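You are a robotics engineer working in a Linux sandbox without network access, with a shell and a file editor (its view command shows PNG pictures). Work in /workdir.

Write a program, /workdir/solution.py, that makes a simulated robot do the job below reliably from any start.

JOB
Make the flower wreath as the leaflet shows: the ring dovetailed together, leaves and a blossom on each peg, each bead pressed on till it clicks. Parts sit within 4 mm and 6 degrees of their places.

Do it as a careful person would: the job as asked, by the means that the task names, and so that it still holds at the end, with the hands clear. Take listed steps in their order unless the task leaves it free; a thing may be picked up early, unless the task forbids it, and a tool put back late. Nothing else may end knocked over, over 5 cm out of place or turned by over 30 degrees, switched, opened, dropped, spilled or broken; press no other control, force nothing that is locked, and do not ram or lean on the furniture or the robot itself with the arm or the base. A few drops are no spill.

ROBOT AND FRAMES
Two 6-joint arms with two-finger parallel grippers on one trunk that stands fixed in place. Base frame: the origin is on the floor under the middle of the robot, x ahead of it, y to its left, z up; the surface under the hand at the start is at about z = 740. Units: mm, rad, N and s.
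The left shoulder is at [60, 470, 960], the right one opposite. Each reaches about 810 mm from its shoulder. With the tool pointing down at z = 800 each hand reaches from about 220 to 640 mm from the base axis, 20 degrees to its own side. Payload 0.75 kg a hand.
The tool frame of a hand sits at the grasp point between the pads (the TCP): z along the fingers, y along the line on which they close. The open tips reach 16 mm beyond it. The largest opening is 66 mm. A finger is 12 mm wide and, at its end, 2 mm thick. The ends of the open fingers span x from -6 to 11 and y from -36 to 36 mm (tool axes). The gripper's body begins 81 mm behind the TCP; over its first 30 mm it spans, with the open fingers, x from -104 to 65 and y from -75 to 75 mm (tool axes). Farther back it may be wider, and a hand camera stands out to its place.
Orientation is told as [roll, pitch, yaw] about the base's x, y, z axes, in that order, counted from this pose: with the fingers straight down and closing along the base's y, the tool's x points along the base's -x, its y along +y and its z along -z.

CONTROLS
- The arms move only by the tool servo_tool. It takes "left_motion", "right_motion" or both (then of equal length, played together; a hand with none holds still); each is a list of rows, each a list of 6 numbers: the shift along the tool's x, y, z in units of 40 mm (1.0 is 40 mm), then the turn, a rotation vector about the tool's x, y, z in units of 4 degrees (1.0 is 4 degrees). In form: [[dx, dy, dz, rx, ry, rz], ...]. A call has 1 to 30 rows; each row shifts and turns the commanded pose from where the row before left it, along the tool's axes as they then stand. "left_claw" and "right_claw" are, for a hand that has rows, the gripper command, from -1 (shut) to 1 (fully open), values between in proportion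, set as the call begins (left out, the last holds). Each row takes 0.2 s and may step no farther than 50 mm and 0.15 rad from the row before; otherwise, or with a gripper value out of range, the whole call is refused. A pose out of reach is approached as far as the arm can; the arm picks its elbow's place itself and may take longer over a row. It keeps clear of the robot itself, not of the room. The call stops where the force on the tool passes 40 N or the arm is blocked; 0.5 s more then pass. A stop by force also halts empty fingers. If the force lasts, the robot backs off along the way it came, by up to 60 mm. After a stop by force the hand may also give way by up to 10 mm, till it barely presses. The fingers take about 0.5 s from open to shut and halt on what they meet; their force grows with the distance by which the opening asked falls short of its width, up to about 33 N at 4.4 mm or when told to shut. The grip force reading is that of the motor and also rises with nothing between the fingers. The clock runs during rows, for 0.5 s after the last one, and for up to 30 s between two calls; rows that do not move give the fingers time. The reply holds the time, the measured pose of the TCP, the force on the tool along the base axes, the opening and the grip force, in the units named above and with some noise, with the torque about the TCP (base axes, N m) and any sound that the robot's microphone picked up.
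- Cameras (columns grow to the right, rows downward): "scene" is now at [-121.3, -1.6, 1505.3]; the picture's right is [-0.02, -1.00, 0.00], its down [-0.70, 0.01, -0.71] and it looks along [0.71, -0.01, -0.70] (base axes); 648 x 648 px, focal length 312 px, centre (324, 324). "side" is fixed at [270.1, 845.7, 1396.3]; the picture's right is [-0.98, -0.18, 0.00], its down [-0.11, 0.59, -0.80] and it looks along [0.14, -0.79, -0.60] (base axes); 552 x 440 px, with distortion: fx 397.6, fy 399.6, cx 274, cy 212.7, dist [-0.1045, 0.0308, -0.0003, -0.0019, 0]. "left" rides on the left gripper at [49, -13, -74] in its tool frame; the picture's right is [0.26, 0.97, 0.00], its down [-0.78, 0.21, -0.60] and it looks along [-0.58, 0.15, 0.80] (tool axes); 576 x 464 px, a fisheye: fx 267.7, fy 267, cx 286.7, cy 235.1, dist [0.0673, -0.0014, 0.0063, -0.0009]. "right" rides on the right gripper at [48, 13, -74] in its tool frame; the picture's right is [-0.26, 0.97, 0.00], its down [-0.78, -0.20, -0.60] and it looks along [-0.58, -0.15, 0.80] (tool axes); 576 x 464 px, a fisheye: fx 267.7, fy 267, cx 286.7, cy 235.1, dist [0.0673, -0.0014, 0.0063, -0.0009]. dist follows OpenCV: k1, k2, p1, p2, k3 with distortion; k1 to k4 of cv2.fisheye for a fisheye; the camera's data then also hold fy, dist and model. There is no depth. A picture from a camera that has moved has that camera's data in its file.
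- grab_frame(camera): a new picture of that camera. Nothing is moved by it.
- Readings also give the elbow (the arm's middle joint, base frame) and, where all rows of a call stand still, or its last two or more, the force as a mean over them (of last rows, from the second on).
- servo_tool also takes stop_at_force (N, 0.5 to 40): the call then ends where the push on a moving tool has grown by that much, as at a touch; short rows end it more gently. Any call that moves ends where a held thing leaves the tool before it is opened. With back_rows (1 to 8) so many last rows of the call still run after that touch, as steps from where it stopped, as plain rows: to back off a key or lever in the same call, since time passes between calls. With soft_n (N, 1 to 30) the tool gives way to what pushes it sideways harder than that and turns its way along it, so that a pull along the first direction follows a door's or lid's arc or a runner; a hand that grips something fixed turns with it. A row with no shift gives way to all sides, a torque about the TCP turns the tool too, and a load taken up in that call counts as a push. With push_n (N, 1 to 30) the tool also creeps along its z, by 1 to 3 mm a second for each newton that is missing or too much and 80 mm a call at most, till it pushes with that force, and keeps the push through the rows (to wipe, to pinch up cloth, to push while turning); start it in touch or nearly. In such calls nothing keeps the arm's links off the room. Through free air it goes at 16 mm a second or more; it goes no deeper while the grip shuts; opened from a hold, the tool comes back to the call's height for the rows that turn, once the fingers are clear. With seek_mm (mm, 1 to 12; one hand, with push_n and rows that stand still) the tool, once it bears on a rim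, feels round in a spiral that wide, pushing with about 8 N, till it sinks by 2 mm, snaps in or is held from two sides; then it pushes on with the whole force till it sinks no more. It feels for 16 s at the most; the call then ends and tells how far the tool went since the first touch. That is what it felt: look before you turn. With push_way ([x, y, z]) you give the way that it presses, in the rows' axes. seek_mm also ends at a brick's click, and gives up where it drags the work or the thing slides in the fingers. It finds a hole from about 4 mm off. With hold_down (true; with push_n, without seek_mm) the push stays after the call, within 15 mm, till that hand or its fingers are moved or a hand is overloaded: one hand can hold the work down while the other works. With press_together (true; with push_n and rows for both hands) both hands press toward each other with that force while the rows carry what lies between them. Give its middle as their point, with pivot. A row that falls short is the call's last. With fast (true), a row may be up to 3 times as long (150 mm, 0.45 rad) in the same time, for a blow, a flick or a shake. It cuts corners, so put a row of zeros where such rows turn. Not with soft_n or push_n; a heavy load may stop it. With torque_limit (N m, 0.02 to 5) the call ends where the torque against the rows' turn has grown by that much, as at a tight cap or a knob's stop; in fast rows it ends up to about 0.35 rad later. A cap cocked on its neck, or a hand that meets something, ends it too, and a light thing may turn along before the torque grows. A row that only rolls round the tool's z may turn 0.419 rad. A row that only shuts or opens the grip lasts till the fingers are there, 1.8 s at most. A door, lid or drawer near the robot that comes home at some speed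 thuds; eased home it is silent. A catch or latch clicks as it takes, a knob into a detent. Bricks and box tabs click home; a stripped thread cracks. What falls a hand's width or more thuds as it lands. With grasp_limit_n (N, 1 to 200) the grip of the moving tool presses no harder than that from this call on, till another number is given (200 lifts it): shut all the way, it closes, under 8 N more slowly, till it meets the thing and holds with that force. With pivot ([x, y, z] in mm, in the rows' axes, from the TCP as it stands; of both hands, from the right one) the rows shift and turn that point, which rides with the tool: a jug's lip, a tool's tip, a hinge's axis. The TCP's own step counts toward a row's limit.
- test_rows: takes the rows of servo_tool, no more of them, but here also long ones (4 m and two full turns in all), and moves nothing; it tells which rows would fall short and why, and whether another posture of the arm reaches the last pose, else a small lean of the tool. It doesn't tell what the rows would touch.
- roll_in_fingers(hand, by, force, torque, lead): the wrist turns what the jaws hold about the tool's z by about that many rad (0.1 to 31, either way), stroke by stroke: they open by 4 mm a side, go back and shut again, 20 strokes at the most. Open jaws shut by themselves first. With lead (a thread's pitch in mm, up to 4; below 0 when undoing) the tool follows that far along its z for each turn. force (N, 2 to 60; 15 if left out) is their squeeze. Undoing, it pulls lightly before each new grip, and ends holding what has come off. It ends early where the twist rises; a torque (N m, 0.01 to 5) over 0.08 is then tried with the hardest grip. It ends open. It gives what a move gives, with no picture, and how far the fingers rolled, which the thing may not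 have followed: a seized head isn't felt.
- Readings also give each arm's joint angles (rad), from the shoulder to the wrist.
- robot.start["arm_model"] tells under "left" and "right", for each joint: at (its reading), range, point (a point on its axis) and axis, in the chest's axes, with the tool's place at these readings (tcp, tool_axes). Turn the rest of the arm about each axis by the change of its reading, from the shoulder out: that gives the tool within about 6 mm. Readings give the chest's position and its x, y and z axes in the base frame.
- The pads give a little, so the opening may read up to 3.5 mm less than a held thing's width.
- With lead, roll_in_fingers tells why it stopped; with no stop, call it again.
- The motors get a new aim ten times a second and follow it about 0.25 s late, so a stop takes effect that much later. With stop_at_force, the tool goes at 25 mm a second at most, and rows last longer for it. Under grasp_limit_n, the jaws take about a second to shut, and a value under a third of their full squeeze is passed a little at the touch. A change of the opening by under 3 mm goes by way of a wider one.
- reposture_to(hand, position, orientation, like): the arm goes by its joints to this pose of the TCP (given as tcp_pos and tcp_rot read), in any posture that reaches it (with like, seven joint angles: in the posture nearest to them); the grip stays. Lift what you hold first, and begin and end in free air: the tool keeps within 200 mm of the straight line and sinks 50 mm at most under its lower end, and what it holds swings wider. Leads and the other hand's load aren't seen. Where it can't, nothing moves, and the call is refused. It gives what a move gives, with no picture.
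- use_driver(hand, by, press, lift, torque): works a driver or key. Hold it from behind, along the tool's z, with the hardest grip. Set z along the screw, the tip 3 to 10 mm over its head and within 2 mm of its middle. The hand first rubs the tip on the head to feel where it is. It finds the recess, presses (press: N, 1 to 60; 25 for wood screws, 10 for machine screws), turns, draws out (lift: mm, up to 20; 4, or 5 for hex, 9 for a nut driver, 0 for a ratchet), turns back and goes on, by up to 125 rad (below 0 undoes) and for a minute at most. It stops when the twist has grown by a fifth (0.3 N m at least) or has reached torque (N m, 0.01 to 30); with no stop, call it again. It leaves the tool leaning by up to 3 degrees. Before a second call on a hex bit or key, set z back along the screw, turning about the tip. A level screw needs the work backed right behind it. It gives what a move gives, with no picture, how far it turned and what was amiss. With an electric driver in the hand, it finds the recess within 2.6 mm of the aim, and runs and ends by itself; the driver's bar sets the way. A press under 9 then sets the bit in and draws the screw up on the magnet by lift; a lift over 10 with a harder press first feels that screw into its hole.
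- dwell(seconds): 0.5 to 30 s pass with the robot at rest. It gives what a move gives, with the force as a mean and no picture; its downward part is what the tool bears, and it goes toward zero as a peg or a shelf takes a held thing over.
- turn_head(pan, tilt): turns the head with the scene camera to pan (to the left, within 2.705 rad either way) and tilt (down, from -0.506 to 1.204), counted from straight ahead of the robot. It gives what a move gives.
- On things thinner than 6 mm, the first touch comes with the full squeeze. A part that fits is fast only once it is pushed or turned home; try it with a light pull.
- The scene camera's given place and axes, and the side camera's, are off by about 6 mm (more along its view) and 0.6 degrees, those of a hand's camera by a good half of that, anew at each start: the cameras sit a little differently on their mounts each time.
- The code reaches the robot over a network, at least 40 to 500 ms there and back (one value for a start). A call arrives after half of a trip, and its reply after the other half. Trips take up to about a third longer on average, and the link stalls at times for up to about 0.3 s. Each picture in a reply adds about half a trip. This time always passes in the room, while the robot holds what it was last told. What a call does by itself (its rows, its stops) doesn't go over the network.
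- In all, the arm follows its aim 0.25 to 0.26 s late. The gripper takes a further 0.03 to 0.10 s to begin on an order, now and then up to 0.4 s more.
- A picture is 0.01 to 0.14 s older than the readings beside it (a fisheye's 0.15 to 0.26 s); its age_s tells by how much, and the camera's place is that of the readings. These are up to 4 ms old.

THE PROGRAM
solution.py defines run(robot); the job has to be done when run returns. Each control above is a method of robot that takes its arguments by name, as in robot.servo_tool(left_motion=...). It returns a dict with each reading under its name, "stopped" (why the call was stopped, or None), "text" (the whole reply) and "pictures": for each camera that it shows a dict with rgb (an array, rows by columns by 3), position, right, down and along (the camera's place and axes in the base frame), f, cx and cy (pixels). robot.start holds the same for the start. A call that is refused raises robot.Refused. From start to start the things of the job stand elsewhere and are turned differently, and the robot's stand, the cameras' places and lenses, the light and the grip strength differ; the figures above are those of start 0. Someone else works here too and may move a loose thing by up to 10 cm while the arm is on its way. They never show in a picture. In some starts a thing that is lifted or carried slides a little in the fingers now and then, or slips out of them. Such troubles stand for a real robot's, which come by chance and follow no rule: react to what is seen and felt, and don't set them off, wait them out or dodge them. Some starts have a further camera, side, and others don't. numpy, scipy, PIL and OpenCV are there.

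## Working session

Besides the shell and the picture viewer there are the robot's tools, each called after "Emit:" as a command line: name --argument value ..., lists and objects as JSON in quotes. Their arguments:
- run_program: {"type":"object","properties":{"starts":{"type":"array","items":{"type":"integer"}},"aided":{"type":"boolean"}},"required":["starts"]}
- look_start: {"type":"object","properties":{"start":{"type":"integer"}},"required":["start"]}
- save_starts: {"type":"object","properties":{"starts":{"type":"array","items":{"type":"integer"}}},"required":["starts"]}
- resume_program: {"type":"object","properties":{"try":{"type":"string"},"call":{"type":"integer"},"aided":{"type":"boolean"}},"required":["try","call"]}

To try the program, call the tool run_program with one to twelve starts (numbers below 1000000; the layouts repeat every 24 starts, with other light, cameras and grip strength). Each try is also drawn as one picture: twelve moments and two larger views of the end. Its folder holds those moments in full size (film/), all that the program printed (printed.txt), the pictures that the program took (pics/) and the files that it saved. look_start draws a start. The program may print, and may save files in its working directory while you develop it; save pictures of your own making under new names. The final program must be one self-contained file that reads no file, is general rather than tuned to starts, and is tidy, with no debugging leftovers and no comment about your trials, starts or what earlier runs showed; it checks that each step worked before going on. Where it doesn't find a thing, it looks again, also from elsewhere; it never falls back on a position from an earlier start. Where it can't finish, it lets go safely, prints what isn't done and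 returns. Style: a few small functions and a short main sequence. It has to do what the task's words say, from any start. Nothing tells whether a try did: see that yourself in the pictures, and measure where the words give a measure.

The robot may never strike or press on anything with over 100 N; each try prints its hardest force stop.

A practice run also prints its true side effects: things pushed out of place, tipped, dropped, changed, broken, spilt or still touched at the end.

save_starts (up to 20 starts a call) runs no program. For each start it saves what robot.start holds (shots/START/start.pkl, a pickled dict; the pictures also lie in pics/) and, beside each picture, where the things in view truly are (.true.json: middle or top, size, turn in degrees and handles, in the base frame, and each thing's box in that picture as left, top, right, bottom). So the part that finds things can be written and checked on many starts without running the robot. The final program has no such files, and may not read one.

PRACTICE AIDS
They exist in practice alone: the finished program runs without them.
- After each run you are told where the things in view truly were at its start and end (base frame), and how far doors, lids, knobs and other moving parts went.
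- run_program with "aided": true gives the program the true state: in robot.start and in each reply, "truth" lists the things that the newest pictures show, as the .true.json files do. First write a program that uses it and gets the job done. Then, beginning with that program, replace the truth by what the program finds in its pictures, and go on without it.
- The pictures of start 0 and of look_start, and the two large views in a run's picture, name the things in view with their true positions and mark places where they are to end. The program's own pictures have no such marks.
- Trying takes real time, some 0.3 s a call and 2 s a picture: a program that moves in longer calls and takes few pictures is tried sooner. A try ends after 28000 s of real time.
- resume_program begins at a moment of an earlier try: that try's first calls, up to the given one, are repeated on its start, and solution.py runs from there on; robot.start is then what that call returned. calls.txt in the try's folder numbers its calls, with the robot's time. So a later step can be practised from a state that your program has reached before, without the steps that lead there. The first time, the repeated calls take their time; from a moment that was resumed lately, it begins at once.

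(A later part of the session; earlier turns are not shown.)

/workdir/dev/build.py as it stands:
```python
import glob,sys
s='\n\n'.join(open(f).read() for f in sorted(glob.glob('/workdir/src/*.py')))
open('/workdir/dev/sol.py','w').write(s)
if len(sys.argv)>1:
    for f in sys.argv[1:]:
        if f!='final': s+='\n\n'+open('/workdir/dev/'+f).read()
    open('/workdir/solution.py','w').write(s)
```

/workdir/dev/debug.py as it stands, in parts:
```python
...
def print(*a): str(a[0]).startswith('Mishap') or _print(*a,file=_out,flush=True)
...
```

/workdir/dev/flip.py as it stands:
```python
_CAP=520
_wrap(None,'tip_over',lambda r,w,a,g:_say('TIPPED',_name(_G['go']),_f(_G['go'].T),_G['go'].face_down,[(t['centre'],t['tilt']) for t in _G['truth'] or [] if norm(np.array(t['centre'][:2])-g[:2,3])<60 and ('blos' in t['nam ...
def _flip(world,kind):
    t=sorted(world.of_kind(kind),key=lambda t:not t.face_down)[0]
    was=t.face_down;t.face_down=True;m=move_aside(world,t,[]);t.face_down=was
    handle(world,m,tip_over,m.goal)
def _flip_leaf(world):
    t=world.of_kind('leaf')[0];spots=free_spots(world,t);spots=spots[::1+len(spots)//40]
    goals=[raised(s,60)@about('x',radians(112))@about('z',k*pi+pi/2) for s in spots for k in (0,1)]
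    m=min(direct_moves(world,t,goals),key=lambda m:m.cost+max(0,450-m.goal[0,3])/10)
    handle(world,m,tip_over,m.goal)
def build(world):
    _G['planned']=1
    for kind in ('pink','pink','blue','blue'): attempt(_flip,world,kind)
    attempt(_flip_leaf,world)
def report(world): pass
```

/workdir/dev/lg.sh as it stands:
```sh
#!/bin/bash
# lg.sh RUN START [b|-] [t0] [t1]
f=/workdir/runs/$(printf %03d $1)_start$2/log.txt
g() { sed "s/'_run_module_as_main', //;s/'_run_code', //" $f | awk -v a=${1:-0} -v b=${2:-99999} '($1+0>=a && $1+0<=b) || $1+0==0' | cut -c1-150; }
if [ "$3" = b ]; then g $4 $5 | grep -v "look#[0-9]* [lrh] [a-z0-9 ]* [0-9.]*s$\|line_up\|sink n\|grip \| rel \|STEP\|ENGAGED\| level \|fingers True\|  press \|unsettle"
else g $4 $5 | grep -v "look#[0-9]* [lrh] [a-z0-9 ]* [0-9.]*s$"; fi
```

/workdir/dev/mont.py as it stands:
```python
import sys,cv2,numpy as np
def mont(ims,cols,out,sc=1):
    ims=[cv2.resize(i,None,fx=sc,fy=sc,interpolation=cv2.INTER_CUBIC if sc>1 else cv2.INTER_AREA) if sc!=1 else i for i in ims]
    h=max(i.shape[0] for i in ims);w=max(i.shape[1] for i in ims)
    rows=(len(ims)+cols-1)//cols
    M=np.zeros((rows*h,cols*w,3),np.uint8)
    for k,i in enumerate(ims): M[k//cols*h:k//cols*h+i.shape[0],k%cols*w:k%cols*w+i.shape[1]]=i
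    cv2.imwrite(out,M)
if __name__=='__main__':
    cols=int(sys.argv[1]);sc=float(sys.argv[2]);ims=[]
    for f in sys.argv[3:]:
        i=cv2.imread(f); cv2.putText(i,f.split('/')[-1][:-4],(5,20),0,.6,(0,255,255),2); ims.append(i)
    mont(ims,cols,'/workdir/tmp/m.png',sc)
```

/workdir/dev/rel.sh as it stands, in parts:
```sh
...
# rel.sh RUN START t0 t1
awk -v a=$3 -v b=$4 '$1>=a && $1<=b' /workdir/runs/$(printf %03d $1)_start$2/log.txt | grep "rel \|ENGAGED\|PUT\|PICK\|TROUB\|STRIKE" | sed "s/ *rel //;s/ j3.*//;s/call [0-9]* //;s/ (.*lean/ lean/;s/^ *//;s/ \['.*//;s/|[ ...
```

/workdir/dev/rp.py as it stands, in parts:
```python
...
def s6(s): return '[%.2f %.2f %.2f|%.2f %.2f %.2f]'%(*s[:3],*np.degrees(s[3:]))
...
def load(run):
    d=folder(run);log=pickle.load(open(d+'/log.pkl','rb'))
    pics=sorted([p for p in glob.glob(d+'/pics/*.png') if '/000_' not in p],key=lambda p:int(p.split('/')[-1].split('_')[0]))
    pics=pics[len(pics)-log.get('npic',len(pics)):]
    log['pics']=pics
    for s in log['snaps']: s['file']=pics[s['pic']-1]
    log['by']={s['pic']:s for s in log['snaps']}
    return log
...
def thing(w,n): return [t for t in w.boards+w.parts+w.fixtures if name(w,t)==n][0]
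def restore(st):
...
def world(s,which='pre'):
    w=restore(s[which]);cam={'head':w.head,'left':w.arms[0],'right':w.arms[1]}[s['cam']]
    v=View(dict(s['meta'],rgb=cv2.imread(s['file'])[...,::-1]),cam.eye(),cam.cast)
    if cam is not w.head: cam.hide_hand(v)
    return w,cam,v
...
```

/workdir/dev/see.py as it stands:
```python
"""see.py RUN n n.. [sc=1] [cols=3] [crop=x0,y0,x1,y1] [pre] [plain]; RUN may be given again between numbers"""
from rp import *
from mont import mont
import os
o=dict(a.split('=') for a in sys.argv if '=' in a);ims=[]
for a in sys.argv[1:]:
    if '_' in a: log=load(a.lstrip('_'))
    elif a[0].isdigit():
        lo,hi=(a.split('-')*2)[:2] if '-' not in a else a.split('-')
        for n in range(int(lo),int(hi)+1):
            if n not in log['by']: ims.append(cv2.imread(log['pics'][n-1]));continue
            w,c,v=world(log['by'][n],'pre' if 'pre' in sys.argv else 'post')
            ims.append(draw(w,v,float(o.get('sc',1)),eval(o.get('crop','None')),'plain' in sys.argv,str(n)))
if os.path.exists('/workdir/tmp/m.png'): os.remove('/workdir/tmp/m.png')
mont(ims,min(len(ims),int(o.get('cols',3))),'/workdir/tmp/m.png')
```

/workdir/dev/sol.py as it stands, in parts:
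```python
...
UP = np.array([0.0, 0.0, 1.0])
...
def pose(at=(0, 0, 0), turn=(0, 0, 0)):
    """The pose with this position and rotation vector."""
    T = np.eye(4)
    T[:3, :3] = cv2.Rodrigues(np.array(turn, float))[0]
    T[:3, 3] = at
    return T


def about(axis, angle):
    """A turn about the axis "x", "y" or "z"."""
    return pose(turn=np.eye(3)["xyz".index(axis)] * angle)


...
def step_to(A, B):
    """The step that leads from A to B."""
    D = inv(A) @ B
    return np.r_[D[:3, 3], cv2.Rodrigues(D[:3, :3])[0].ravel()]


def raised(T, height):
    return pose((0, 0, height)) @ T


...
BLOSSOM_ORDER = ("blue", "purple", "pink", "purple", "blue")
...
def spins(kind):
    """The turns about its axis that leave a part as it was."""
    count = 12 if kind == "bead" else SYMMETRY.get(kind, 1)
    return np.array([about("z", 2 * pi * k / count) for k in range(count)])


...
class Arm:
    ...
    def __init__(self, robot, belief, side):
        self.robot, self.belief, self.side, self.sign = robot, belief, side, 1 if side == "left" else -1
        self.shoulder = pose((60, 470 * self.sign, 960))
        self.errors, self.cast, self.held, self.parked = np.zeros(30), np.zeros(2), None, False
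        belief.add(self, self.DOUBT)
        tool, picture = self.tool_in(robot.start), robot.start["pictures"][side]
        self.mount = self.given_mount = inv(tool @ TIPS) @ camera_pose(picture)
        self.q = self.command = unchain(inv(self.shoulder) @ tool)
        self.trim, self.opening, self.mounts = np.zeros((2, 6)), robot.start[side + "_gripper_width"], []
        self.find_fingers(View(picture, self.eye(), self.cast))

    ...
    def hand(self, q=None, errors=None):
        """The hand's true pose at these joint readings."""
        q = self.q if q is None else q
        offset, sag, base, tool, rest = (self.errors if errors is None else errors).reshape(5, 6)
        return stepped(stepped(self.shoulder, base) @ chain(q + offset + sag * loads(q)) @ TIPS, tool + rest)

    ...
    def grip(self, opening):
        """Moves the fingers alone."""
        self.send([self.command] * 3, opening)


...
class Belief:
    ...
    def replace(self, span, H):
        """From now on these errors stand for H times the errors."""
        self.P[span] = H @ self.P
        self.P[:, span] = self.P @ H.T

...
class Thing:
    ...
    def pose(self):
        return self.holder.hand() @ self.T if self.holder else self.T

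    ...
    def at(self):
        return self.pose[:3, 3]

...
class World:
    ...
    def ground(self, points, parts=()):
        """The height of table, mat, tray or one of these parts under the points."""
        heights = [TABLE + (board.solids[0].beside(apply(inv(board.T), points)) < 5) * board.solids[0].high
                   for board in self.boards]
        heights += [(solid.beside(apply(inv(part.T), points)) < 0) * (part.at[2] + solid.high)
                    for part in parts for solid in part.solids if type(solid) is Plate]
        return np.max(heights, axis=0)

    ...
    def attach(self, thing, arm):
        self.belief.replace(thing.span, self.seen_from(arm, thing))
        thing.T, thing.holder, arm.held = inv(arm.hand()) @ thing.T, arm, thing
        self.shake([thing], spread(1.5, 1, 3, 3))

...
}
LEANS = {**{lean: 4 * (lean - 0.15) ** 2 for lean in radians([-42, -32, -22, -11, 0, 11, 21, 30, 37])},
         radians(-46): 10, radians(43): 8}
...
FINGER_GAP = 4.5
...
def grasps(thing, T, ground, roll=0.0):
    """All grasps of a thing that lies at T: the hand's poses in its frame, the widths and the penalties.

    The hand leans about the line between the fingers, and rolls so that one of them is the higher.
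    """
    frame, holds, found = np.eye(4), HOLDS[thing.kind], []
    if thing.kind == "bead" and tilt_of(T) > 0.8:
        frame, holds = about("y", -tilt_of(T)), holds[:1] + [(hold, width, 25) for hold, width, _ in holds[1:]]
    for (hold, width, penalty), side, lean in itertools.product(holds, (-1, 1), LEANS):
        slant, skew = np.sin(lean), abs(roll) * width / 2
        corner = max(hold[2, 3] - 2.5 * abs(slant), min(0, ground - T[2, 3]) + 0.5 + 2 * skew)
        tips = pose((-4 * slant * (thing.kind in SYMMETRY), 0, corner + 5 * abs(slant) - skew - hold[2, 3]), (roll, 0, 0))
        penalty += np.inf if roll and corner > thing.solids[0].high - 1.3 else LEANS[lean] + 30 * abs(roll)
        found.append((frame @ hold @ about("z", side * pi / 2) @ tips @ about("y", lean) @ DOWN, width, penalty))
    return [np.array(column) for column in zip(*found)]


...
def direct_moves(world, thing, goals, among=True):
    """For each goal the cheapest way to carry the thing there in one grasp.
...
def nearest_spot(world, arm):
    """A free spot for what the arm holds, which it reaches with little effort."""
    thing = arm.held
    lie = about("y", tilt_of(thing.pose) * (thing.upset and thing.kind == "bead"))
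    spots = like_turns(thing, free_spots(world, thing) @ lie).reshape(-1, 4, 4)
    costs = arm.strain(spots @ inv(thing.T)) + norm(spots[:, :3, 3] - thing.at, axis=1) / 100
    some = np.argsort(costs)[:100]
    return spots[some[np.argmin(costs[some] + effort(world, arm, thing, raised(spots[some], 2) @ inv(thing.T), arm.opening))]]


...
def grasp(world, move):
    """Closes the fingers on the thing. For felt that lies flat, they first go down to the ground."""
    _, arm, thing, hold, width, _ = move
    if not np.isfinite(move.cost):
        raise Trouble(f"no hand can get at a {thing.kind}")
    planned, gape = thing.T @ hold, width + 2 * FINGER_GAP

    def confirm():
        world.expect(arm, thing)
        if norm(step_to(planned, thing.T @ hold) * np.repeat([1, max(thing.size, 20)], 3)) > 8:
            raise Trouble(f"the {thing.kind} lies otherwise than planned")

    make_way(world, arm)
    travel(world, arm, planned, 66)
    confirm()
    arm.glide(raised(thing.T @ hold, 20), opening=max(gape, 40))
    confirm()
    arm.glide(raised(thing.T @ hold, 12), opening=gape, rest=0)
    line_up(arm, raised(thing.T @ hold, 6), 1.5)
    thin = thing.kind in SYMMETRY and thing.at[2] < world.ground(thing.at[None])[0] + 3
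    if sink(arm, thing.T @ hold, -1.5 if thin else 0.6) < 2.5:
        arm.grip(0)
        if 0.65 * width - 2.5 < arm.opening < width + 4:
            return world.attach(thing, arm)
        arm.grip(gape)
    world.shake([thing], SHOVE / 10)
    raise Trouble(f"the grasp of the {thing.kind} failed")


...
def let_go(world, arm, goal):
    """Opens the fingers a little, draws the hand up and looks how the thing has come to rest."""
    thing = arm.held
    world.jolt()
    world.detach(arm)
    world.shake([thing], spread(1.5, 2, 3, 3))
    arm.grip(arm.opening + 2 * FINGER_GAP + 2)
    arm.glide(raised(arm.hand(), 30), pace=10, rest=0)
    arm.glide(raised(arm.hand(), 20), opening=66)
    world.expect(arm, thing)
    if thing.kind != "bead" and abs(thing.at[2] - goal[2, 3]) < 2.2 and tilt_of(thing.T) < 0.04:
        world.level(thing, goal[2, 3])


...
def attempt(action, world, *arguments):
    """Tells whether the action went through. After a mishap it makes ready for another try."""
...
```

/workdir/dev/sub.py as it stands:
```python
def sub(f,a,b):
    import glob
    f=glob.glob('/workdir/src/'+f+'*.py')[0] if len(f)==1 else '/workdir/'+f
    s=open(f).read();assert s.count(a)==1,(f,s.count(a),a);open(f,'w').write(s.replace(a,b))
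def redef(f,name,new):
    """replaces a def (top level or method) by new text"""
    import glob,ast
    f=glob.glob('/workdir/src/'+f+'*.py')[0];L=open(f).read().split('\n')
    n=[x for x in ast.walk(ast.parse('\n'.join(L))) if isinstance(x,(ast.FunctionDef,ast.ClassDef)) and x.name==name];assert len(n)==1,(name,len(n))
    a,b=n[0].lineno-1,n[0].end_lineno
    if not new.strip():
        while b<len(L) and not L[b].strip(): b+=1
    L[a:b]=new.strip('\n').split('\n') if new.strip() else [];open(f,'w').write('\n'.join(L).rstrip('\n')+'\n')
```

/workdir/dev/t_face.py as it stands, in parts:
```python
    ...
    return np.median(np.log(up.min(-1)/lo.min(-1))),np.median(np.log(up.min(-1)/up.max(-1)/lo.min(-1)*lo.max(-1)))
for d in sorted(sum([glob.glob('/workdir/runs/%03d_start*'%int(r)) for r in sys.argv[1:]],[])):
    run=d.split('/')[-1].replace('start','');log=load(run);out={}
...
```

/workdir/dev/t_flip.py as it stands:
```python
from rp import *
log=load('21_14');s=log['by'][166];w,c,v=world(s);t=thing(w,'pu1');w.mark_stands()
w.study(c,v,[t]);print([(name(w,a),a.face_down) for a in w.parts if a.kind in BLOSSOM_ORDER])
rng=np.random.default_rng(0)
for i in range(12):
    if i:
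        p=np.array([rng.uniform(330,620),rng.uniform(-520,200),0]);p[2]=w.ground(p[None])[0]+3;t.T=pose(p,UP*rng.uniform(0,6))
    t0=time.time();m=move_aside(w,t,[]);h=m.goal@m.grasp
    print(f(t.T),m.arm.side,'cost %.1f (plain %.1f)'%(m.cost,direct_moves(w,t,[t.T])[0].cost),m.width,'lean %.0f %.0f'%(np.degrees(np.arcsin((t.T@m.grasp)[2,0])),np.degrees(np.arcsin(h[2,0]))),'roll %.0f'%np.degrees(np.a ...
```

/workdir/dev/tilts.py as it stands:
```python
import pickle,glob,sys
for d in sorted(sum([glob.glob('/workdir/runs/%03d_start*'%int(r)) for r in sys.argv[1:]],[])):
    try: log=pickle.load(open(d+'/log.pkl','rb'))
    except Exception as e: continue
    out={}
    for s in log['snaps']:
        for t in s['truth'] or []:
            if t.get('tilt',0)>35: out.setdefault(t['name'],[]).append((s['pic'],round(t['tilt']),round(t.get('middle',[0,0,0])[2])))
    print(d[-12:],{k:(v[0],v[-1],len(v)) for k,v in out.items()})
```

```bash
cd /workdir; for s in 1 4 8 14; do echo == $s; grep "PICK\|TIPPED\|TROUBLE\|heard\|Error" runs/022_start$s/log.txt | sed 's/at \[.*\] to/to/;s/call [0-9]* //' | cut -c1-170; done; python3 dev/tilts.py 22
```

```text
== 1
 120 PICK pi0 right cost 1.9 w50 (470.1 -286.4 760.0 y66.2 t0.0) lean 37 to (612.0 -356.0 798.0 y-26.0 t110.0)
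 162 TIPPED pi0 (612.9 -377.4 752.7 y45.2 t0.1) True [([617.0, -378.0, 753.0], 180)]
 162 PICK pi0 right cost 2.6 w50 (612.9 -377.4 752.7 y45.2 t0.1) lean 37 to (612.0 -378.0 798.0 y-42.0 t110.0)
 183 TROUBLE the grasp of the pink failed ['build', '_flip', 'handle', 'grasp']
 187 PICK bl0 right cost 2.2 w50 (367.9 -279.8 760.0 y40.4 t0.0) lean 37 to (546.0 -26.0 791.0 y122.0 t110.0)
 226 TIPPED bl0 (525.7 -28.2 746.6 y54.7 t0.7) True [([526.0, -25.0, 746.0], 180)]
 226 PICK bl0 left cost 3.5 w50 (525.7 -28.2 746.6 y54.7 t0.7) lean 36 to (568.0 436.0 798.0 y-170.0 t110.0)
 277 TIPPED bl0 (550.3 454.5 752.7 y43.0 t4.0) False [([545.0, 455.0, 755.0], 4)]
 277 PICK le0 right cost 3.0 w44 (438.4 -167.9 760.0 y87.2 t0.0) lean 30 to (436.0 -246.0 810.0 y-30.0 t112.0)
 313 TROUBLE the leaf does not show where it was ['_flip_leaf', 'handle', 'tip_over', 'expect', 'miss']
== 4
 125 PICK pi0 right cost 2.0 w50 (431.6 -374.4 760.0 y-1.7 t0.0) lean 37 to (458.0 -48.0 791.0 y110.0 t110.0)
 158 TIPPED pi0 (437.2 -47.6 745.8 y44.7 t0.4) True [([442.0, -44.0, 746.0], 180)]
 158 PICK pi0 right cost 4.1 w50 (437.2 -47.6 745.8 y44.7 t0.4) lean 37 to (502.0 62.0 791.0 y2.0 t110.0)
 201 TIPPED pi0 (505.3 35.1 743.1 y40.2 t0.2) False [([510.0, 38.0, 746.0], 0)]
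 201 PICK bl0 right cost 8.6 w50 (329.9 -377.1 760.0 y44.0 t0.0) lean 43 to (480.0 -48.0 791.0 y142.5 t110.0)
 233 TIPPED bl0 (459.9 -57.1 746.0 y34.5 t0.5) True [([462.0, -53.0, 746.0], 180)]
 233 PICK bl0 left cost 4.3 w50 (459.9 -57.1 746.0 y34.5 t0.5) lean 37 to (568.0 150.0 798.0 y-98.0 t110.0)
 278 TIPPED bl0 (547.7 142.2 751.0 y37.0 t0.6) False [([549.0, 142.0, 753.0], 0)]
 278 PICK le0 right cost 2.9 w44 (393.3 -261.1 760.1 y91.1 t0.0) lean 30 to (436.0 150.0 810.0 y-150.0 t112.0)
 320 TIPPED le0 (404.8 129.9 750.6 y32.0 t0.5) False [([409.0, 132.0, 752.0], 180)]
== 8
 132 PICK pi0 right cost 1.6 w50 (532.1 -401.9 760.1 y1.1 t0.0) lean 37 to (524.0 -92.0 791.0 y-180.0 t110.0)
 176 TROUBLE the pink does not show where it was ['_flip', 'handle', 'tip_over', 'expect', 'miss']
 180 PICK pi0 right cost 4.1 w50 (532.1 -3.8 743.5 y54.1 t0.3) lean 37 to (524.0 -92.0 791.0 y2.0 t110.0)
 227 TIPPED pi0 (519.6 -110.8 746.3 y7.4 t0.4) True [([519.0, -110.0, 746.0], 180)]
 227 PICK bl0 right cost 2.6 w50 (428.2 -408.1 760.1 y47.1 t0.0) lean 37 to (634.0 -92.0 791.0 y-88.5 t110.0)
 266 TIPPED bl0 (616.6 -105.2 746.0 y11.7 t0.3) True [([614.0, -103.0, 746.0], 180)]
 266 PICK bl0 right cost 3.8 w50 (616.6 -105.2 746.0 y11.7 t0.3) lean 37 to (590.0 -26.0 791.0 y94.0 t110.0)
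 297 TIPPED bl0 (568.3 -29.2 743.1 y58.8 t0.4) False [([567.0, -27.0, 746.0], 0)]
 297 PICK le0 right cost 2.1 w44 (565.2 -285.0 760.0 y94.0 t0.0) lean 21 to (634.0 -92.0 803.0 y60.0 t112.0)
 330 TIPPED le0 (614.8 -120.8 742.5 y56.1 t0.3) False [([613.0, -119.0, 745.0], 180)]
== 14
 131 PICK pi0 right cost 2.1 w50 (491.2 -409.7 760.0 y-2.4 t0.0) lean 37 to (612.0 -158.0 791.0 y-84.0 t110.0)
 175 TIPPED pi0 (588.7 -155.2 746.0 y47.6 t0.8) True [([582.0, -165.0, 746.0], 180)]
 175 PICK pi0 right cost 4.9 w50 (588.7 -155.2 746.0 y47.6 t0.8) lean 38 to (458.0 -48.0 791.0 y133.5 t110.0)
 208 TIPPED pi0 (466.7 -71.6 743.4 y52.8 t0.6) False [([465.0, -80.0, 746.0], 0)]
 208 PICK bl0 right cost 2.4 w50 (388.3 -407.4 760.1 y43.7 t0.0) lean 37 to (590.0 -180.0 791.0 y142.5 t110.0)
 243 TIPPED bl0 (569.6 -190.0 746.2 y42.8 t0.9) True [([564.0, -197.0, 746.0], 180)]
 243 PICK bl0 right cost 4.2 w50 (569.6 -190.0 746.2 y42.8 t0.9) lean 37 to (590.0 -180.0 791.0 y-70.0 t110.0)
 266 TROUBLE the grasp of the blue failed ['build', '_flip', 'handle', 'grasp']
 270 PICK le0 right cost 2.1 w44 (371.4 -293.0 760.0 y91.1 t0.0) lean 30 to (634.0 -136.0 803.0 y-120.0 t112.0)
 301 TROUBLE the leaf does not show where it was ['_flip_leaf', 'handle', 'tip_over', 'expect', 'miss']
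s/022_start1 {'felt blossom': ((16, 180, 0), (28, 171, 0), 16), 'leaf spray': ((27, 180, 0), (28, 180, 0), 2)}
/022_start14 {'felt blossom': ((18, 180, 0), (30, 180, 0), 10), 'leaf spray': ((29, 175, 0), (30, 175, 0), 2)}
s/022_start4 {'felt blossom': ((18, 180, 0), (26, 180, 0), 6), 'leaf spray': ((30, 180, 0), (30, 180, 0), 1)}
s/022_start8 {'felt blossom': ((22, 180, 0), (31, 180, 0), 13), 'leaf spray': ((31, 180, 0), (31, 180, 0), 1)}
```

```bash
cd /workdir && dev/lg.sh 22 1 - 162 187; dev/lg.sh 22 14 - 243 270; grep -h "grip 0" runs/022_start*/log.txt | awk '{printf "%s ",$5}'; grep "look#" runs/022_start1/log.txt | awk '$1>160&&$1<200' | cut -c1-40; grep "look#" runs/022_start14/log.txt | awk '$1>240&&$1<305' | cut -c1-40; python3 dev/see.py 22_1 18 27 28 22_14 26 29 30 22_4 30 22_8 31 plain sc=1.1 cols=4 crop=140,60,440,320
```

```text
   0 fingers False [0.7 0.7 -5.1|-0.0 -0.0 -0.3]
   0 fingers False [0.8 3.5 -7.0|-0.1 0.1 0.0]
 162 TIPPED pi0 (612.9 -377.4 752.7 y45.2 t0.1) True [([617.0, -378.0, 753.0], 180)]
 162 PICK call 59 pi0 right cost 2.6 w50 (612.9 -377.4 752.7 y45.2 t0.1) lean 37 at [ 2.5 -2.4  0.8] to (612.0 -378.0 798.0 y-42.0 t110.0)
 176  line_up n 1 off 0.80 2.0 [0. 0.]
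 180  sink n 3 off 1.58 -1.6
 182  grip 0.0 -> 0.0
 183  grip 59.0 -> 58.3
 183 TROUBLE the grasp of the pink failed ['build', '_flip', 'handle', 'grasp']
 187 PICK call 74 bl0 right cost 2.2 w50 (367.9 -279.8 760.0 y40.4 t0.0) lean 37 at [-3.4  0.5  0.2] to (546.0 -26.0 791.0 y122.0 t110.0)
   0 fingers False [-2.0 3.4 -3.7|-0.2 -0.1 -0.1]
   0 fingers False [0.4 3.2 -4.1|-0.0 0.1 -0.2]
 243 TIPPED bl0 (569.6 -190.0 746.2 y42.8 t0.9) True [([564.0, -197.0, 746.0], 180)]
 243 PICK call 99 bl0 right cost 4.2 w50 (569.6 -190.0 746.2 y42.8 t0.9) lean 37 at [-0.6 -3.4  0.3] to (590.0 -180.0 791.0 y-70.0 t110.0)
 262  line_up n 1 off 0.61 2.3 [0. 0.]
 264  sink n 1 off 0.84 0.6
 265  grip 0.0 -> 22.0
 266  grip 59.0 -> 59.0
 266 TROUBLE the grasp of the blue failed ['build', '_flip', 'handle', 'grasp']
 270 PICK call 113 le0 right cost 2.1 w44 (371.4 -293.0 760.0 y91.1 t0.0) lean 30 at [25.   0.   1.2] to (634.0 -136.0 803.0 y-120.0 t112.0)
50.4 0.0 50.2 50.3 43.0 49.9 49.5 50.1 22.0 42.8 50.3 50.1 50.3 50.5 42.8 49.7 38.1 50.5 50.3 42.8  162  look#16 r bl1 le3 pi0 pu1 tr1 0.1s
 172  look#17 r bl1 pi0 pu1 0.1s
 174  look#18 r bl1 pi0 pu1 0.0s
 198  look#19 r bl0 le2 pu0 tr1 0.1s
 243  look#24 r bl0 bo0 le2 le3 ma0 pi0 
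 258  look#25 r bl0 bo0 le2 le3 ma0 pi0 
 260  look#26 r bl0 bo0 le2 le3 ma0 0.1s
 274  look#27 r bl1 le0 le1 le2 le3 ma0 
 276  look#28 r le0 le1 le2 le3 pu1 tr1 
 301  look#29 r bl0 bo0 le2 le3 ma0 pi0 
```

View /workdir/tmp/m.png

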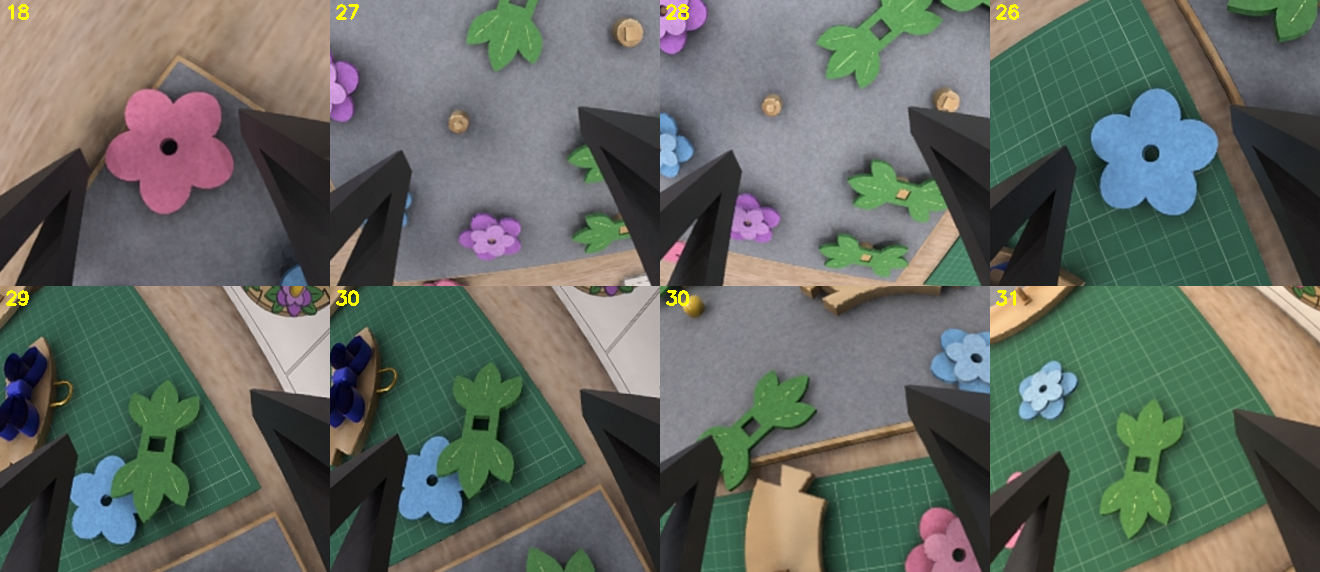

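```bash
cd /workdir && cat > dev/t_grip.py <<'EOF'
from rp import *
rows=[]
for d in sorted(sum([glob.glob('/workdir/runs/%03d_start*'%int(r)) for r in sys.argv[1:]],[])):
    run=d.split('/')[-1].replace('start','');log=load(run);cur=None
    for l in open(d+'/log.txt'):
        a=l.split()
        if len(a)<3: continue
        if a[1]=='PICK': cur=a[4] if a[4][:2] in('bl','pu','pi') else None
        elif a[1].startswith('look#'): pic=int(a[1][5:])
        elif a[1]=='sink': ts=float(a[0])
        elif cur and (a[1:3]==['grip','0.0'] or a[1]=='STOPPED' and '40 N' in l):
            w=restore(log['by'][pic]['post']);t=thing(w,cur)
            m=[m for m in log['moves'] if m['t']<ts+.3 and 'sink' in m['by']][-1];arm=w.arms[m['side']=='right']
            H=inv(t.T)@arm.hand(m['q']);sp=max(spins(t.kind),key=lambda s:abs(s[:3,0]@H[:3,1]));H=inv(sp)@H
            sg=-np.sign(H[1,0])
            rows.append((run,pic,float(a[4]) if a[1]=='grip' else -1,np.degrees(np.arcsin(H[2,0])),H[1,3]*sg,H[0,3]-2.5,H[2,3],np.degrees(H[1,1]*np.sign(H[0,1])*sg),t.at[2]-w.ground(t.at[None])[0]));cur=None
print('n',len(rows),'      grip lean  back close z  yaw  over')
for r in sorted(rows,key=lambda r:r[3]):
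    if r[2]<48 or abs(r[3])>28: print(r[0],r[1],np.round(r[2:],1))
EOF
python3 dev/t_grip.py 20 21 22
```

```text
n 97       grip lean  back close z  yaw  over
020_10 96 [ 50.1 -41.9   3.8  -0.9  -1.4  -0.   14.1]
020_8 113 [ 49.9 -41.8   2.3   1.1   0.6  -0.   10. ]
020_1 103 [ 50.2 -41.5   2.1   1.3   0.   -0.   10.3]
020_1 132 [ 47.8 -22.    1.3   0.2  -0.1  -0.2  10. ]
020_1 126 [45.2 10.8 -0.2 -0.6  1.6 -0.   0.2]
020_4 184 [35.  20.9 -1.2 -0.6  2.2 -0.1 -0. ]
021_14 162 [-1.  21.  -1.2 -0.8 -0.1 -0.1  9.9]
021_12 139 [45.1 21.  -2.3  0.4  1.3  0.1  0.2]
021_21 130 [47.3 29.7 -1.4  1.3  0.2  0.1 10. ]
020_9 95 [50.2 29.8 -0.5 -1.3 -0.5  0.1 10.1]
020_10 103 [49.4 29.9 -1.8  1.6  0.1 -0.1 14.2]
021_19 115 [36.  29.9 -1.4  0.5  2.2  0.1  0.4]
021_19 113 [-1.  30.1 -3.7  0.3  2.6  0.   0.3]
021_19 121 [47.  30.3 -2.7 -0.  -1.2 -0.3 10. ]
022_8 24 [50.5 36.7 -0.7  1.  -1.6  0.  10.2]
022_1 20 [50.2 36.7 -2.4 -0.3  0.3  0.  10.1]
020_3 121 [50.1 36.7 -2.1 -0.1  0.5 -0.  10.1]
021_21 106 [49.8 36.7 -1.5  0.4  0.8  0.  10.1]
021_17 104 [50.2 36.7 -1.2 -0.1  0.4  0.1 10.1]
022_14 26 [22.  36.7 -2.3  0.8  0.8 -0.   3.2]
022_1 23 [50.3 36.7 -1.6 -0.5 -0.1 -0.1  3.5]
020_4 157 [50.  36.7 -1.5  0.3  0.6  0.  10.2]
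020_8 97 [50.  36.7 -0.7  0.4  0.6 -0.  10.2]
020_11 100 [48.5 36.8 -2.5  0.2  0.5 -0.2 10.1]
020_8 107 [35.3 36.8 -2.1 -0.4  2.5 -0.4  0.3]
020_10 88 [50.6 36.8 -1.5 -0.5 -1.7  0.2 10. ]
020_3 124 [50.5 36.8 -1.5 -1.4 -1.5 -0.  14.3]
022_8 17 [49.7 36.9 -1.9  0.8  0.7 -0.  10.2]
022_1 15 [50.4 36.9 -2.1 -1.4 -0.4 -0.3 10.1]
022_14 17 [49.9 36.9 -1.7  1.2  0.1 -0.1 10.1]
022_14 23 [50.1 36.9 -1.8  0.3 -0.6  0.1 10.1]
021_16 142 [50.4 36.9 -2.2  0.2 -1.2 -0.1 10. ]
021_12 129 [50.1 36.9 -1.8  0.3 -0.2 -0.1 10. ]
022_8 27 [50.3 36.9 -2.4 -0.2 -0.6 -0.2  3.2]
020_1 152 [50.4 36.9 -2.2 -0.7 -0.5  0.1 10.1]
022_14 20 [49.5 37.  -2.2  1.  -0.2 -0.   3.3]
022_4 20 [50.1 37.  -2.8 -0.8  1.1 -0.   3.3]
021_16 163 [ 0.  37.  -2.4 -0.7  1.8  0.  -0.1]
021_20 106 [49.8 37.  -1.6 -0.1  0.7 -0.2 10.1]
021_14 156 [49.8 37.  -1.9  0.1 -0.4  0.  10.2]
020_3 96 [50.1 37.1 -1.4  0.1  0.   0.3 10.1]
022_4 17 [50.3 37.1 -2.2  0.5  0.  -0.2 10.1]
022_8 21 [38.1 37.1 -2.7 -0.4  2.7  0.   0.6]
022_4 26 [50.5 37.2 -2.6 -1.3 -0.4 -0.3  3.2]
022_1 18 [ 0.  37.2 -2.8  1.5 -0.8 -0.   2.6]
022_4 23 [50.3 42.6 -1.3 -0.   0.3 -0.1 10. ]
```

```bash
cd /workdir && cat > dev/t_x.py <<'EOF'
from rp import *
for run,n in (('20_4',184),('20_8',107),('21_19',115),('20_1',126),('21_12',139),('20_3',121),('21_21',106),('20_8',113),('21_19',121)):
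    log=load(run);out=[]
    for k in (n+1,):
        for wh in ('pre','post'):
            w=restore(log['by'][k][wh]);t=[t for t in w.parts if t.holder][0];out.append(t.T)
    print(run,n,s6(step_to(out[0],out[1])),'hand in thing',inv(out[1])[:3,3],log['by'][n+1]['wanted'][0] in log['by'][n+1]['seen'])
EOF
python3 dev/t_x.py; python3 dev/see.py 20_4 185 20_8 108 21_19 116 20_1 127 20_3 122 21_12 140 plain sc=2 cols=3 crop=190,120,390,300
```

```text
20_4 184 [-1.52 -0.82 0.21|0.82 -0.60 -15.87] hand in thing [ 0.52 -0.35  4.29] True
20_8 107 [-5.82 -1.89 0.43|-0.12 0.19 17.54] hand in thing [0.54 0.57 3.93] True
21_19 115 [3.06 5.07 0.00|-0.51 -0.75 18.41] hand in thing [-0.55 -2.34  3.1 ] True
20_1 126 [-2.18 -4.06 1.88|0.29 -6.30 7.97] hand in thing [4.69 3.27 0.28] True
21_12 139 [0.15 3.84 -1.38|1.30 -0.35 -17.44] hand in thing [-0.19 -0.72  3.31] TrueTraceback (most recent call last):
  File "/workdir/dev/t_x.py", line 6, in <module>
    w=restore(log['by'][k][wh]);t=[t for t in w.parts if t.holder][0];out.append(t.T)
                                  ~~~~~~~~~~~~~~~~~~~~~~~~~~~~~~~~^^^
IndexError: list index out of range
```

View /workdir/tmp/m.png

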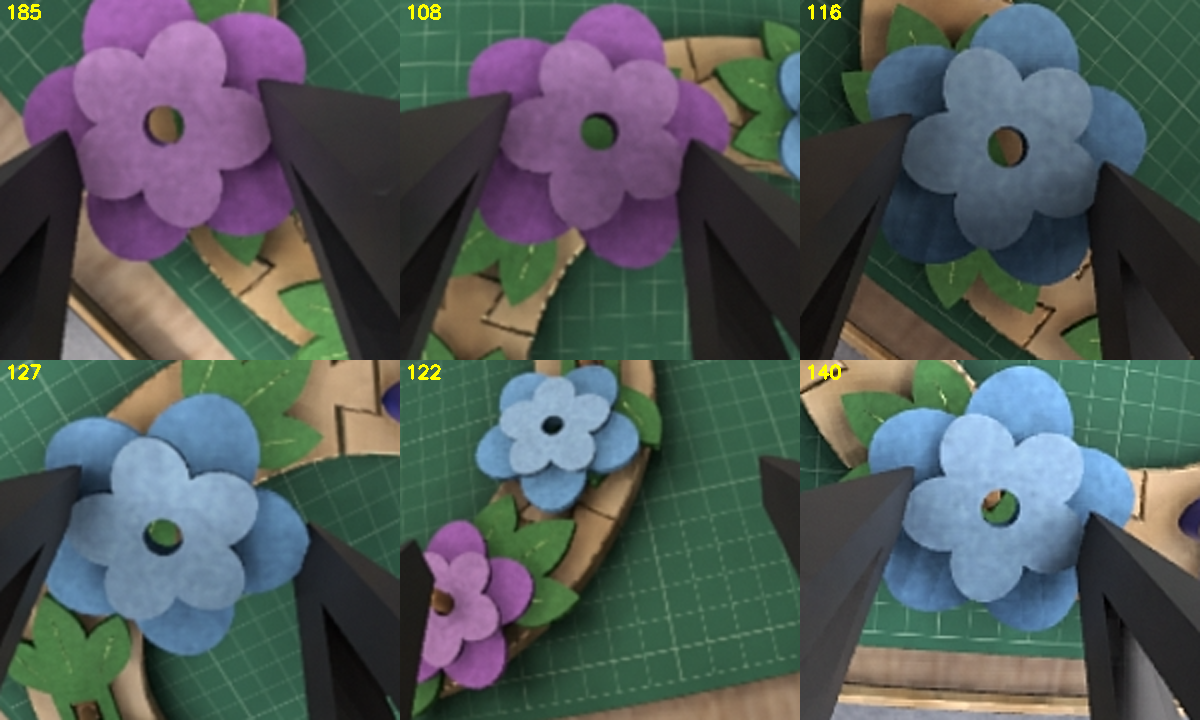

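```bash
cd /workdir && cat > dev/e1.py <<'EOF'
from sub import *
sub('f','''LEANS = {**{''','''NOTCHES = [(spin @ pose((-6, 0, -1.3), pi / 2 * UP), 50, 0) for spin in spins("pink")]
LEANS = {**{''')
sub('f','''    The hand leans about the line between the fingers, and rolls so that one of them is the higher.
''','''    The hand leans about the line between the fingers, and rolls so that one of them is the higher.
    A blossom that is not on a stand is best taken by two notches, or it may be squeezed out.
''')
sub('f','''    for (hold, width, penalty), side, lean in''','''    if thing.kind in BLOSSOM_ORDER and T[2, 3] < ground + 6:
        holds = NOTCHES + [(hold, width, penalty + 6) for hold, width, penalty in holds]
    for (hold, width, penalty), side, lean in''')
sub('g','''            return world.attach(thing, arm)''','''            arm.grasp_width = width
            return world.attach(thing, arm)''')
sub('g','''arm.grip(arm.opening + 2 * FINGER_GAP + 2)''','''arm.grip(arm.grasp_width + 2 * FINGER_GAP + 1)''')
sub('f','''@ inv(thing.T), arm.opening))]]''','''@ inv(thing.T), arm.grasp_width))]]''')
sub('d','''        self.errors, self.cast, self.held, self.parked = np.zeros(30), np.zeros(2), None, False
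''','''        self.errors, self.cast, self.parked = np.zeros(30), np.zeros(2), False
        self.held, self.grasp_width = None, 0
''')
sub('dev/flip.py',"""('pink','pink','blue','blue'): attempt(_flip,world,kind)
    attempt(_flip_leaf,world)""","""['pink']*8: attempt(_flip,world,kind)""")
EOF
python3 dev/e1.py; python3 dev/build.py debug.py flip.py; python3 dev/t_flip.py | cut -c1-150; grep -h "grip [1-9]" runs/021_start12/log.txt | awk '{printf "%s ",$3}'
```

```text
[('bl0', False), ('pi0', False), ('bl1', False), ('pu0', False), ('pu1', True)]
(557.7 -376.8 753.5 y2.4 t0.8) right cost 2.1 (plain -0.3) 50 lean 38 -67 roll -17 (458.0 -268.0 798.0 y-114.0 t110.0) [ 0.95  0.8   1.85 -1.48  1.38 
(514.7 -325.8 753.0 y14.1 t0.0) right cost 1.8 (plain -0.4) 50 lean 37 -67 roll -17 (458.0 -268.0 798.0 y-114.0 t110.0) [ 0.95  0.8   1.85 -1.48  1.38
(334.8 65.6 753.0 y-46.2 t0.0) right cost 2.7 (plain -0.3) 50 lean 37 -67 roll -17 (458.0 -268.0 798.0 y80.0 t110.0) [ 0.95  0.8   1.85 -1.48  1.38  2
(505.9 5.2 746.0 y-173.1 t0.0) left cost inf (plain inf) 50 lean -42 13 roll 70 (348.0 -400.0 798.0 y0.0 t110.0) [-1.45  1.59  0.2   1.75  2.24  0.15]
(601.2 67.4 743.0 y0.9 t0.0) left cost inf (plain inf) 50 lean -42 13 roll 70 (348.0 -400.0 798.0 y0.0 t110.0) [-1.45  1.59  0.2   1.75  2.24  0.15] 0
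(578.6 -495.8 753.0 y-109.2 t0.0) right cost 19.1 (plain 1.3) 50 lean -46 64 roll -0 (458.0 -268.0 798.0 y66.0 t110.0) [ 0.9   0.67  2.03 -1.62  1.1  
(380.9 101.5 753.0 y-173.9 t0.0) right cost 3.1 (plain -0.1) 50 lean 37 -67 roll -17 (458.0 -268.0 798.0 y-160.5 t110.0) [ 0.95  0.8   1.85 -1.48  1.3
(416.9 -215.7 746.0 y9.7 t0.0) right cost 13.1 (plain 3.9) 50 lean 37 -73 roll 0 (524.0 -334.0 798.0 y36.0 t110.0) [ 0.71  0.92  1.55 -1.35  1.45  2.4
(366.0 -37.2 746.0 y-137.5 t0.0) left cost 9.8 (plain 7.8) 50 lean 37 -73 roll 0 (480.0 128.0 798.0 y-52.5 t110.0) [-0.32  0.92  1.53 -1.53  1.18  2.3
(508.5 -243.8 753.0 y-17.2 t0.0) right cost 2.3 (plain -0.4) 50 lean 37 -67 roll -17 (458.0 -268.0 798.0 y-67.5 t110.0) [ 0.95  0.8   1.85 -1.48  1.38
(614.4 -26.4 746.0 y-136.4 t0.0) right cost 16.9 (plain 20.8) 50 lean 43 -67 roll 0 (524.0 -334.0 798.0 y82.5 t110.0) [ 0.7   0.86  1.57 -1.28  1.37  
(529.6 -240.0 753.0 y46.4 t0.0) right cost 1.8 (plain 0.1) 50 lean 37 -67 roll -17 (458.0 -268.0 798.0 y-114.0 t110.0) [ 0.95  0.8   1.85 -1.48  1.38 
52.5 52.7 51.9 52.4 52.5 52.8 52.4 52.5 51.9 30.5 30.4 30.3 54.0 30.6 60.9 61.0 60.8 61.0 61.4 46.0 26.8 26.5 26.4 26.4 27.1 
```

```bash
cd /workdir && cat > dev/e1.py <<'EOF'
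from sub import *
redef('f','turn_blossom','''
def turn_blossom(world, blossom, spots):
    """The move that holds a face-down blossom on edge, well inside the table, leaning so that it falls on its back."""
    goals = [raised(spot, 48) @ about("x", radians(110)) @ about("z", turn)
             for spot in spots for turn in radians(range(18, 360, 36))]
    return min(direct_moves(world, blossom, goals),
               key=lambda move: move.cost + 10 * abs((move.goal @ move.grasp)[2, 1]) + abs(move.goal[0, 3] - 480) / 30)
''')
EOF
python3 dev/e1.py; python3 dev/build.py debug.py flip.py; python3 dev/t_flip.py | cut -c1-130 | head -5
```

```text
[('bl0', False), ('pi0', False), ('bl1', False), ('pu0', False), ('pu1', True)]
(557.7 -376.8 753.5 y2.4 t0.8) right cost 2.3 (plain -0.3) 50 lean 38 -73 roll 0 (458.0 -268.0 798.0 y36.3 t110.0) [ 0.04  1.    1
(514.7 -325.8 753.0 y14.1 t0.0) right cost 2.0 (plain -0.4) 50 lean 37 -73 roll 0 (458.0 -268.0 798.0 y36.3 t110.0) [ 0.04  1.    
(334.8 65.6 753.0 y-46.2 t0.0) left cost 2.3 (plain -0.3) 50 lean 37 -73 roll 0 (480.0 128.0 798.0 y-179.7 t110.0) [-0.32  0.9   1
(505.9 5.2 746.0 y-173.1 t0.0) left cost inf (plain inf) 50 lean -42 1 roll 63 (348.0 -400.0 798.0 y-6.3 t110.0) [-1.44  1.63  0.2
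```

Emit:
run_program --starts '[1,14,8]' --aided true

```text
start 1: the program ran to its end; ended at 478 s after 191 calls; force stops 0; side effects: none; picture: runs/023_start1/film.png
truly, at the start (base frame, mm): bow segment middle [478.0, 39.0, 756.0], turned -76.0 degrees; ring segment middle [494.0, 188.0, 763.0], turned 102.0 degrees; leaf spray middle [598.0, -174.0, 762.0], turned -92.0 degrees; felt blossom middle [522.0, -365.0, 763.0], turned -69.0 degrees; ring segment middle [511.0, 553.0, 755.0], turned -177.0 degrees; leaf spray middle [518.0, -171.0, 762.0], turned -92.0 degrees; felt blossom middle [580.0, -287.0, 763.0], turned -46.0 degrees; ring segment middle [400.0, 543.0, 762.0], turned 85.0 degrees; leaf spray middle [439.0, -167.0, 762.0], turned -92.0 degrees; felt blossom middle [474.0, -282.0, 763.0], turned -23.0 degrees; ring segment middle [581.0, 86.0, 758.0], turned -86.0 degrees; leaf spray middle [359.0, -164.0, 762.0], turned -92.0 degrees; felt blossom middle [420.0, -360.0, 763.0], turned 0.0 degrees; ring segment middle [351.0, 197.0, 764.0], turned -96.0 degrees; leaf spray middle [400.0, 416.0, 762.0], turned 0.0 degrees; felt blossom middle [368.0, -278.0, 763.0], turned 23.0 degrees
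truly, at the end (base frame, mm): bow segment middle [478.0, 38.0, 756.0], turned -76.0 degrees; ring segment middle [494.0, 188.0, 763.0], turned 102.0 degrees; leaf spray middle [597.0, -175.0, 762.0], turned -93.0 degrees; felt blossom middle [521.0, -366.0, 763.0], turned -70.0 degrees; ring segment middle [511.0, 553.0, 755.0], turned -177.0 degrees; leaf spray middle [518.0, -171.0, 762.0], turned -92.0 degrees; felt blossom middle [579.0, -288.0, 763.0], turned -47.0 degrees; ring segment middle [400.0, 542.0, 762.0], turned 85.0 degrees; leaf spray middle [438.0, -168.0, 762.0], turned -93.0 degrees; felt blossom middle [478.0, 326.0, 753.0], turned -110.0 degrees; ring segment middle [582.0, 85.0, 758.0], turned -85.0 degrees; leaf spray middle [358.0, -164.0, 762.0], turned -93.0 degrees; felt blossom middle [419.0, -360.0, 763.0], turned -1.0 degrees; ring segment middle [351.0, 196.0, 764.0], turned -95.0 degrees; leaf spray middle [400.0, 416.0, 762.0], turned 0.0 degrees; felt blossom middle [367.0, -278.0, 763.0], turned 22.0 degrees

start 14: the program ran to its end; ended at 463 s after 200 calls; force stops 0; side effects: none; picture: runs/023_start14/film.png
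truly, at the start (base frame, mm): bow segment middle [544.0, -95.0, 756.0], turned -112.0 degrees; ring segment middle [353.0, -97.0, 758.0], turned 20.0 degrees; leaf spray middle [605.0, -300.0, 762.0], turned -90.0 degrees; felt blossom middle [537.0, -494.0, 763.0], turned -67.0 degrees; ring segment middle [387.0, 72.0, 765.0], turned 3.0 degrees; leaf spray middle [525.0, -300.0, 762.0], turned -90.0 degrees; felt blossom middle [591.0, -413.0, 763.0], turned -44.0 degrees; ring segment middle [690.0, 249.0, 755.0], turned -83.0 degrees; leaf spray middle [445.0, -300.0, 762.0], turned -90.0 degrees; felt blossom middle [486.0, -413.0, 763.0], turned -21.0 degrees; ring segment middle [534.0, 47.0, 763.0], turned -151.0 degrees; leaf spray middle [365.0, -300.0, 762.0], turned -90.0 degrees; felt blossom middle [435.0, -493.0, 763.0], turned 2.0 degrees; ring segment middle [477.0, 412.0, 761.0], turned -81.0 degrees; leaf spray middle [400.0, 266.0, 762.0], turned 0.0 degrees; felt blossom middle [379.0, -413.0, 763.0], turned 25.0 degrees
truly, at the end (base frame, mm): bow segment middle [544.0, -95.0, 756.0], turned -112.0 degrees; ring segment middle [353.0, -97.0, 758.0], turned 20.0 degrees; leaf spray middle [605.0, -300.0, 762.0], turned -90.0 degrees; felt blossom middle [537.0, -494.0, 763.0], turned -67.0 degrees; ring segment middle [387.0, 72.0, 765.0], turned 3.0 degrees; leaf spray middle [525.0, -300.0, 762.0], turned -90.0 degrees; felt blossom middle [591.0, -413.0, 763.0], turned -44.0 degrees; ring segment middle [690.0, 249.0, 755.0], turned -83.0 degrees; leaf spray middle [445.0, -300.0, 762.0], turned -90.0 degrees; felt blossom middle [453.0, -20.0, 746.0], turned 33.0 degrees; ring segment middle [534.0, 47.0, 763.0], turned -151.0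 degrees; leaf spray middle [365.0, -300.0, 762.0], turned -90.0 degrees; felt blossom middle [435.0, -493.0, 763.0], turned 2.0 degrees; ring segment middle [477.0, 412.0, 761.0], turned -81.0 degrees; leaf spray middle [400.0, 266.0, 762.0], turned 0.0 degrees; felt blossom middle [379.0, -413.0, 763.0], turned 25.0 degrees

start 8: the program ran to its end; ended at 405 s after 142 calls; force stops 0; side effects: wreath bloom3 on the floor; picture: runs/023_start8/film.png
truly, at the start (base frame, mm): bow segment middle [432.0, -103.0, 756.0], turned -118.0 degrees; ring segment middle [575.0, 87.0, 762.0], turned -172.0 degrees; leaf spray middle [645.0, -277.0, 762.0], turned -86.0 degrees; felt blossom middle [592.0, -475.0, 763.0], turned -63.0 degrees; ring segment middle [448.0, 12.0, 758.0], turned -5.0 degrees; leaf spray middle [565.0, -283.0, 762.0], turned -86.0 degrees; felt blossom middle [640.0, -391.0, 763.0], turned -40.0 degrees; ring segment middle [737.0, 315.0, 762.0], turned -176.0 degrees; leaf spray middle [486.0, -289.0, 762.0], turned -86.0 degrees; felt blossom middle [535.0, -399.0, 763.0], turned -17.0 degrees; ring segment middle [405.0, 131.0, 765.0], turned 6.0 degrees; leaf spray middle [406.0, -295.0, 762.0], turned -86.0 degrees; felt blossom middle [490.0, -482.0, 763.0], turned 6.0 degrees; ring segment middle [614.0, 219.0, 765.0], turned -150.0 degrees; leaf spray middle [450.0, 316.0, 762.0], turned 0.0 degrees; felt blossom middle [429.0, -407.0, 763.0], turned 29.0 degrees
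truly, at the end (base frame, mm): bow segment middle [432.0, -103.0, 756.0], turned -118.0 degrees; ring segment middle [575.0, 87.0, 762.0], turned -172.0 degrees; leaf spray middle [645.0, -277.0, 762.0], turned -86.0 degrees; felt blossom middle [592.0, -475.0, 763.0], turned -63.0 degrees; ring segment middle [448.0, 12.0, 758.0], turned -5.0 degrees; leaf spray middle [565.0, -283.0, 762.0], turned -86.0 degrees; felt blossom middle [640.0, -391.0, 763.0], turned -40.0 degrees; ring segment middle [737.0, 315.0, 762.0], turned -176.0 degrees; leaf spray middle [486.0, -289.0, 762.0], turned -86.0 degrees; felt blossom middle [383.0, -84.0, 3.0], turned 125.0 degrees; ring segment middle [405.0, 131.0, 765.0], turned 6.0 degrees; leaf spray middle [406.0, -295.0, 762.0], turned -86.0 degrees; felt blossom middle [490.0, -482.0, 763.0], turned 6.0 degrees; ring segment middle [608.0, 283.0, 765.0], turned -164.0 degrees; leaf spray middle [450.0, 316.0, 762.0], turned 0.0 degrees; felt blossom middle [429.0, -407.0, 763.0], turned 29.0 degrees
```

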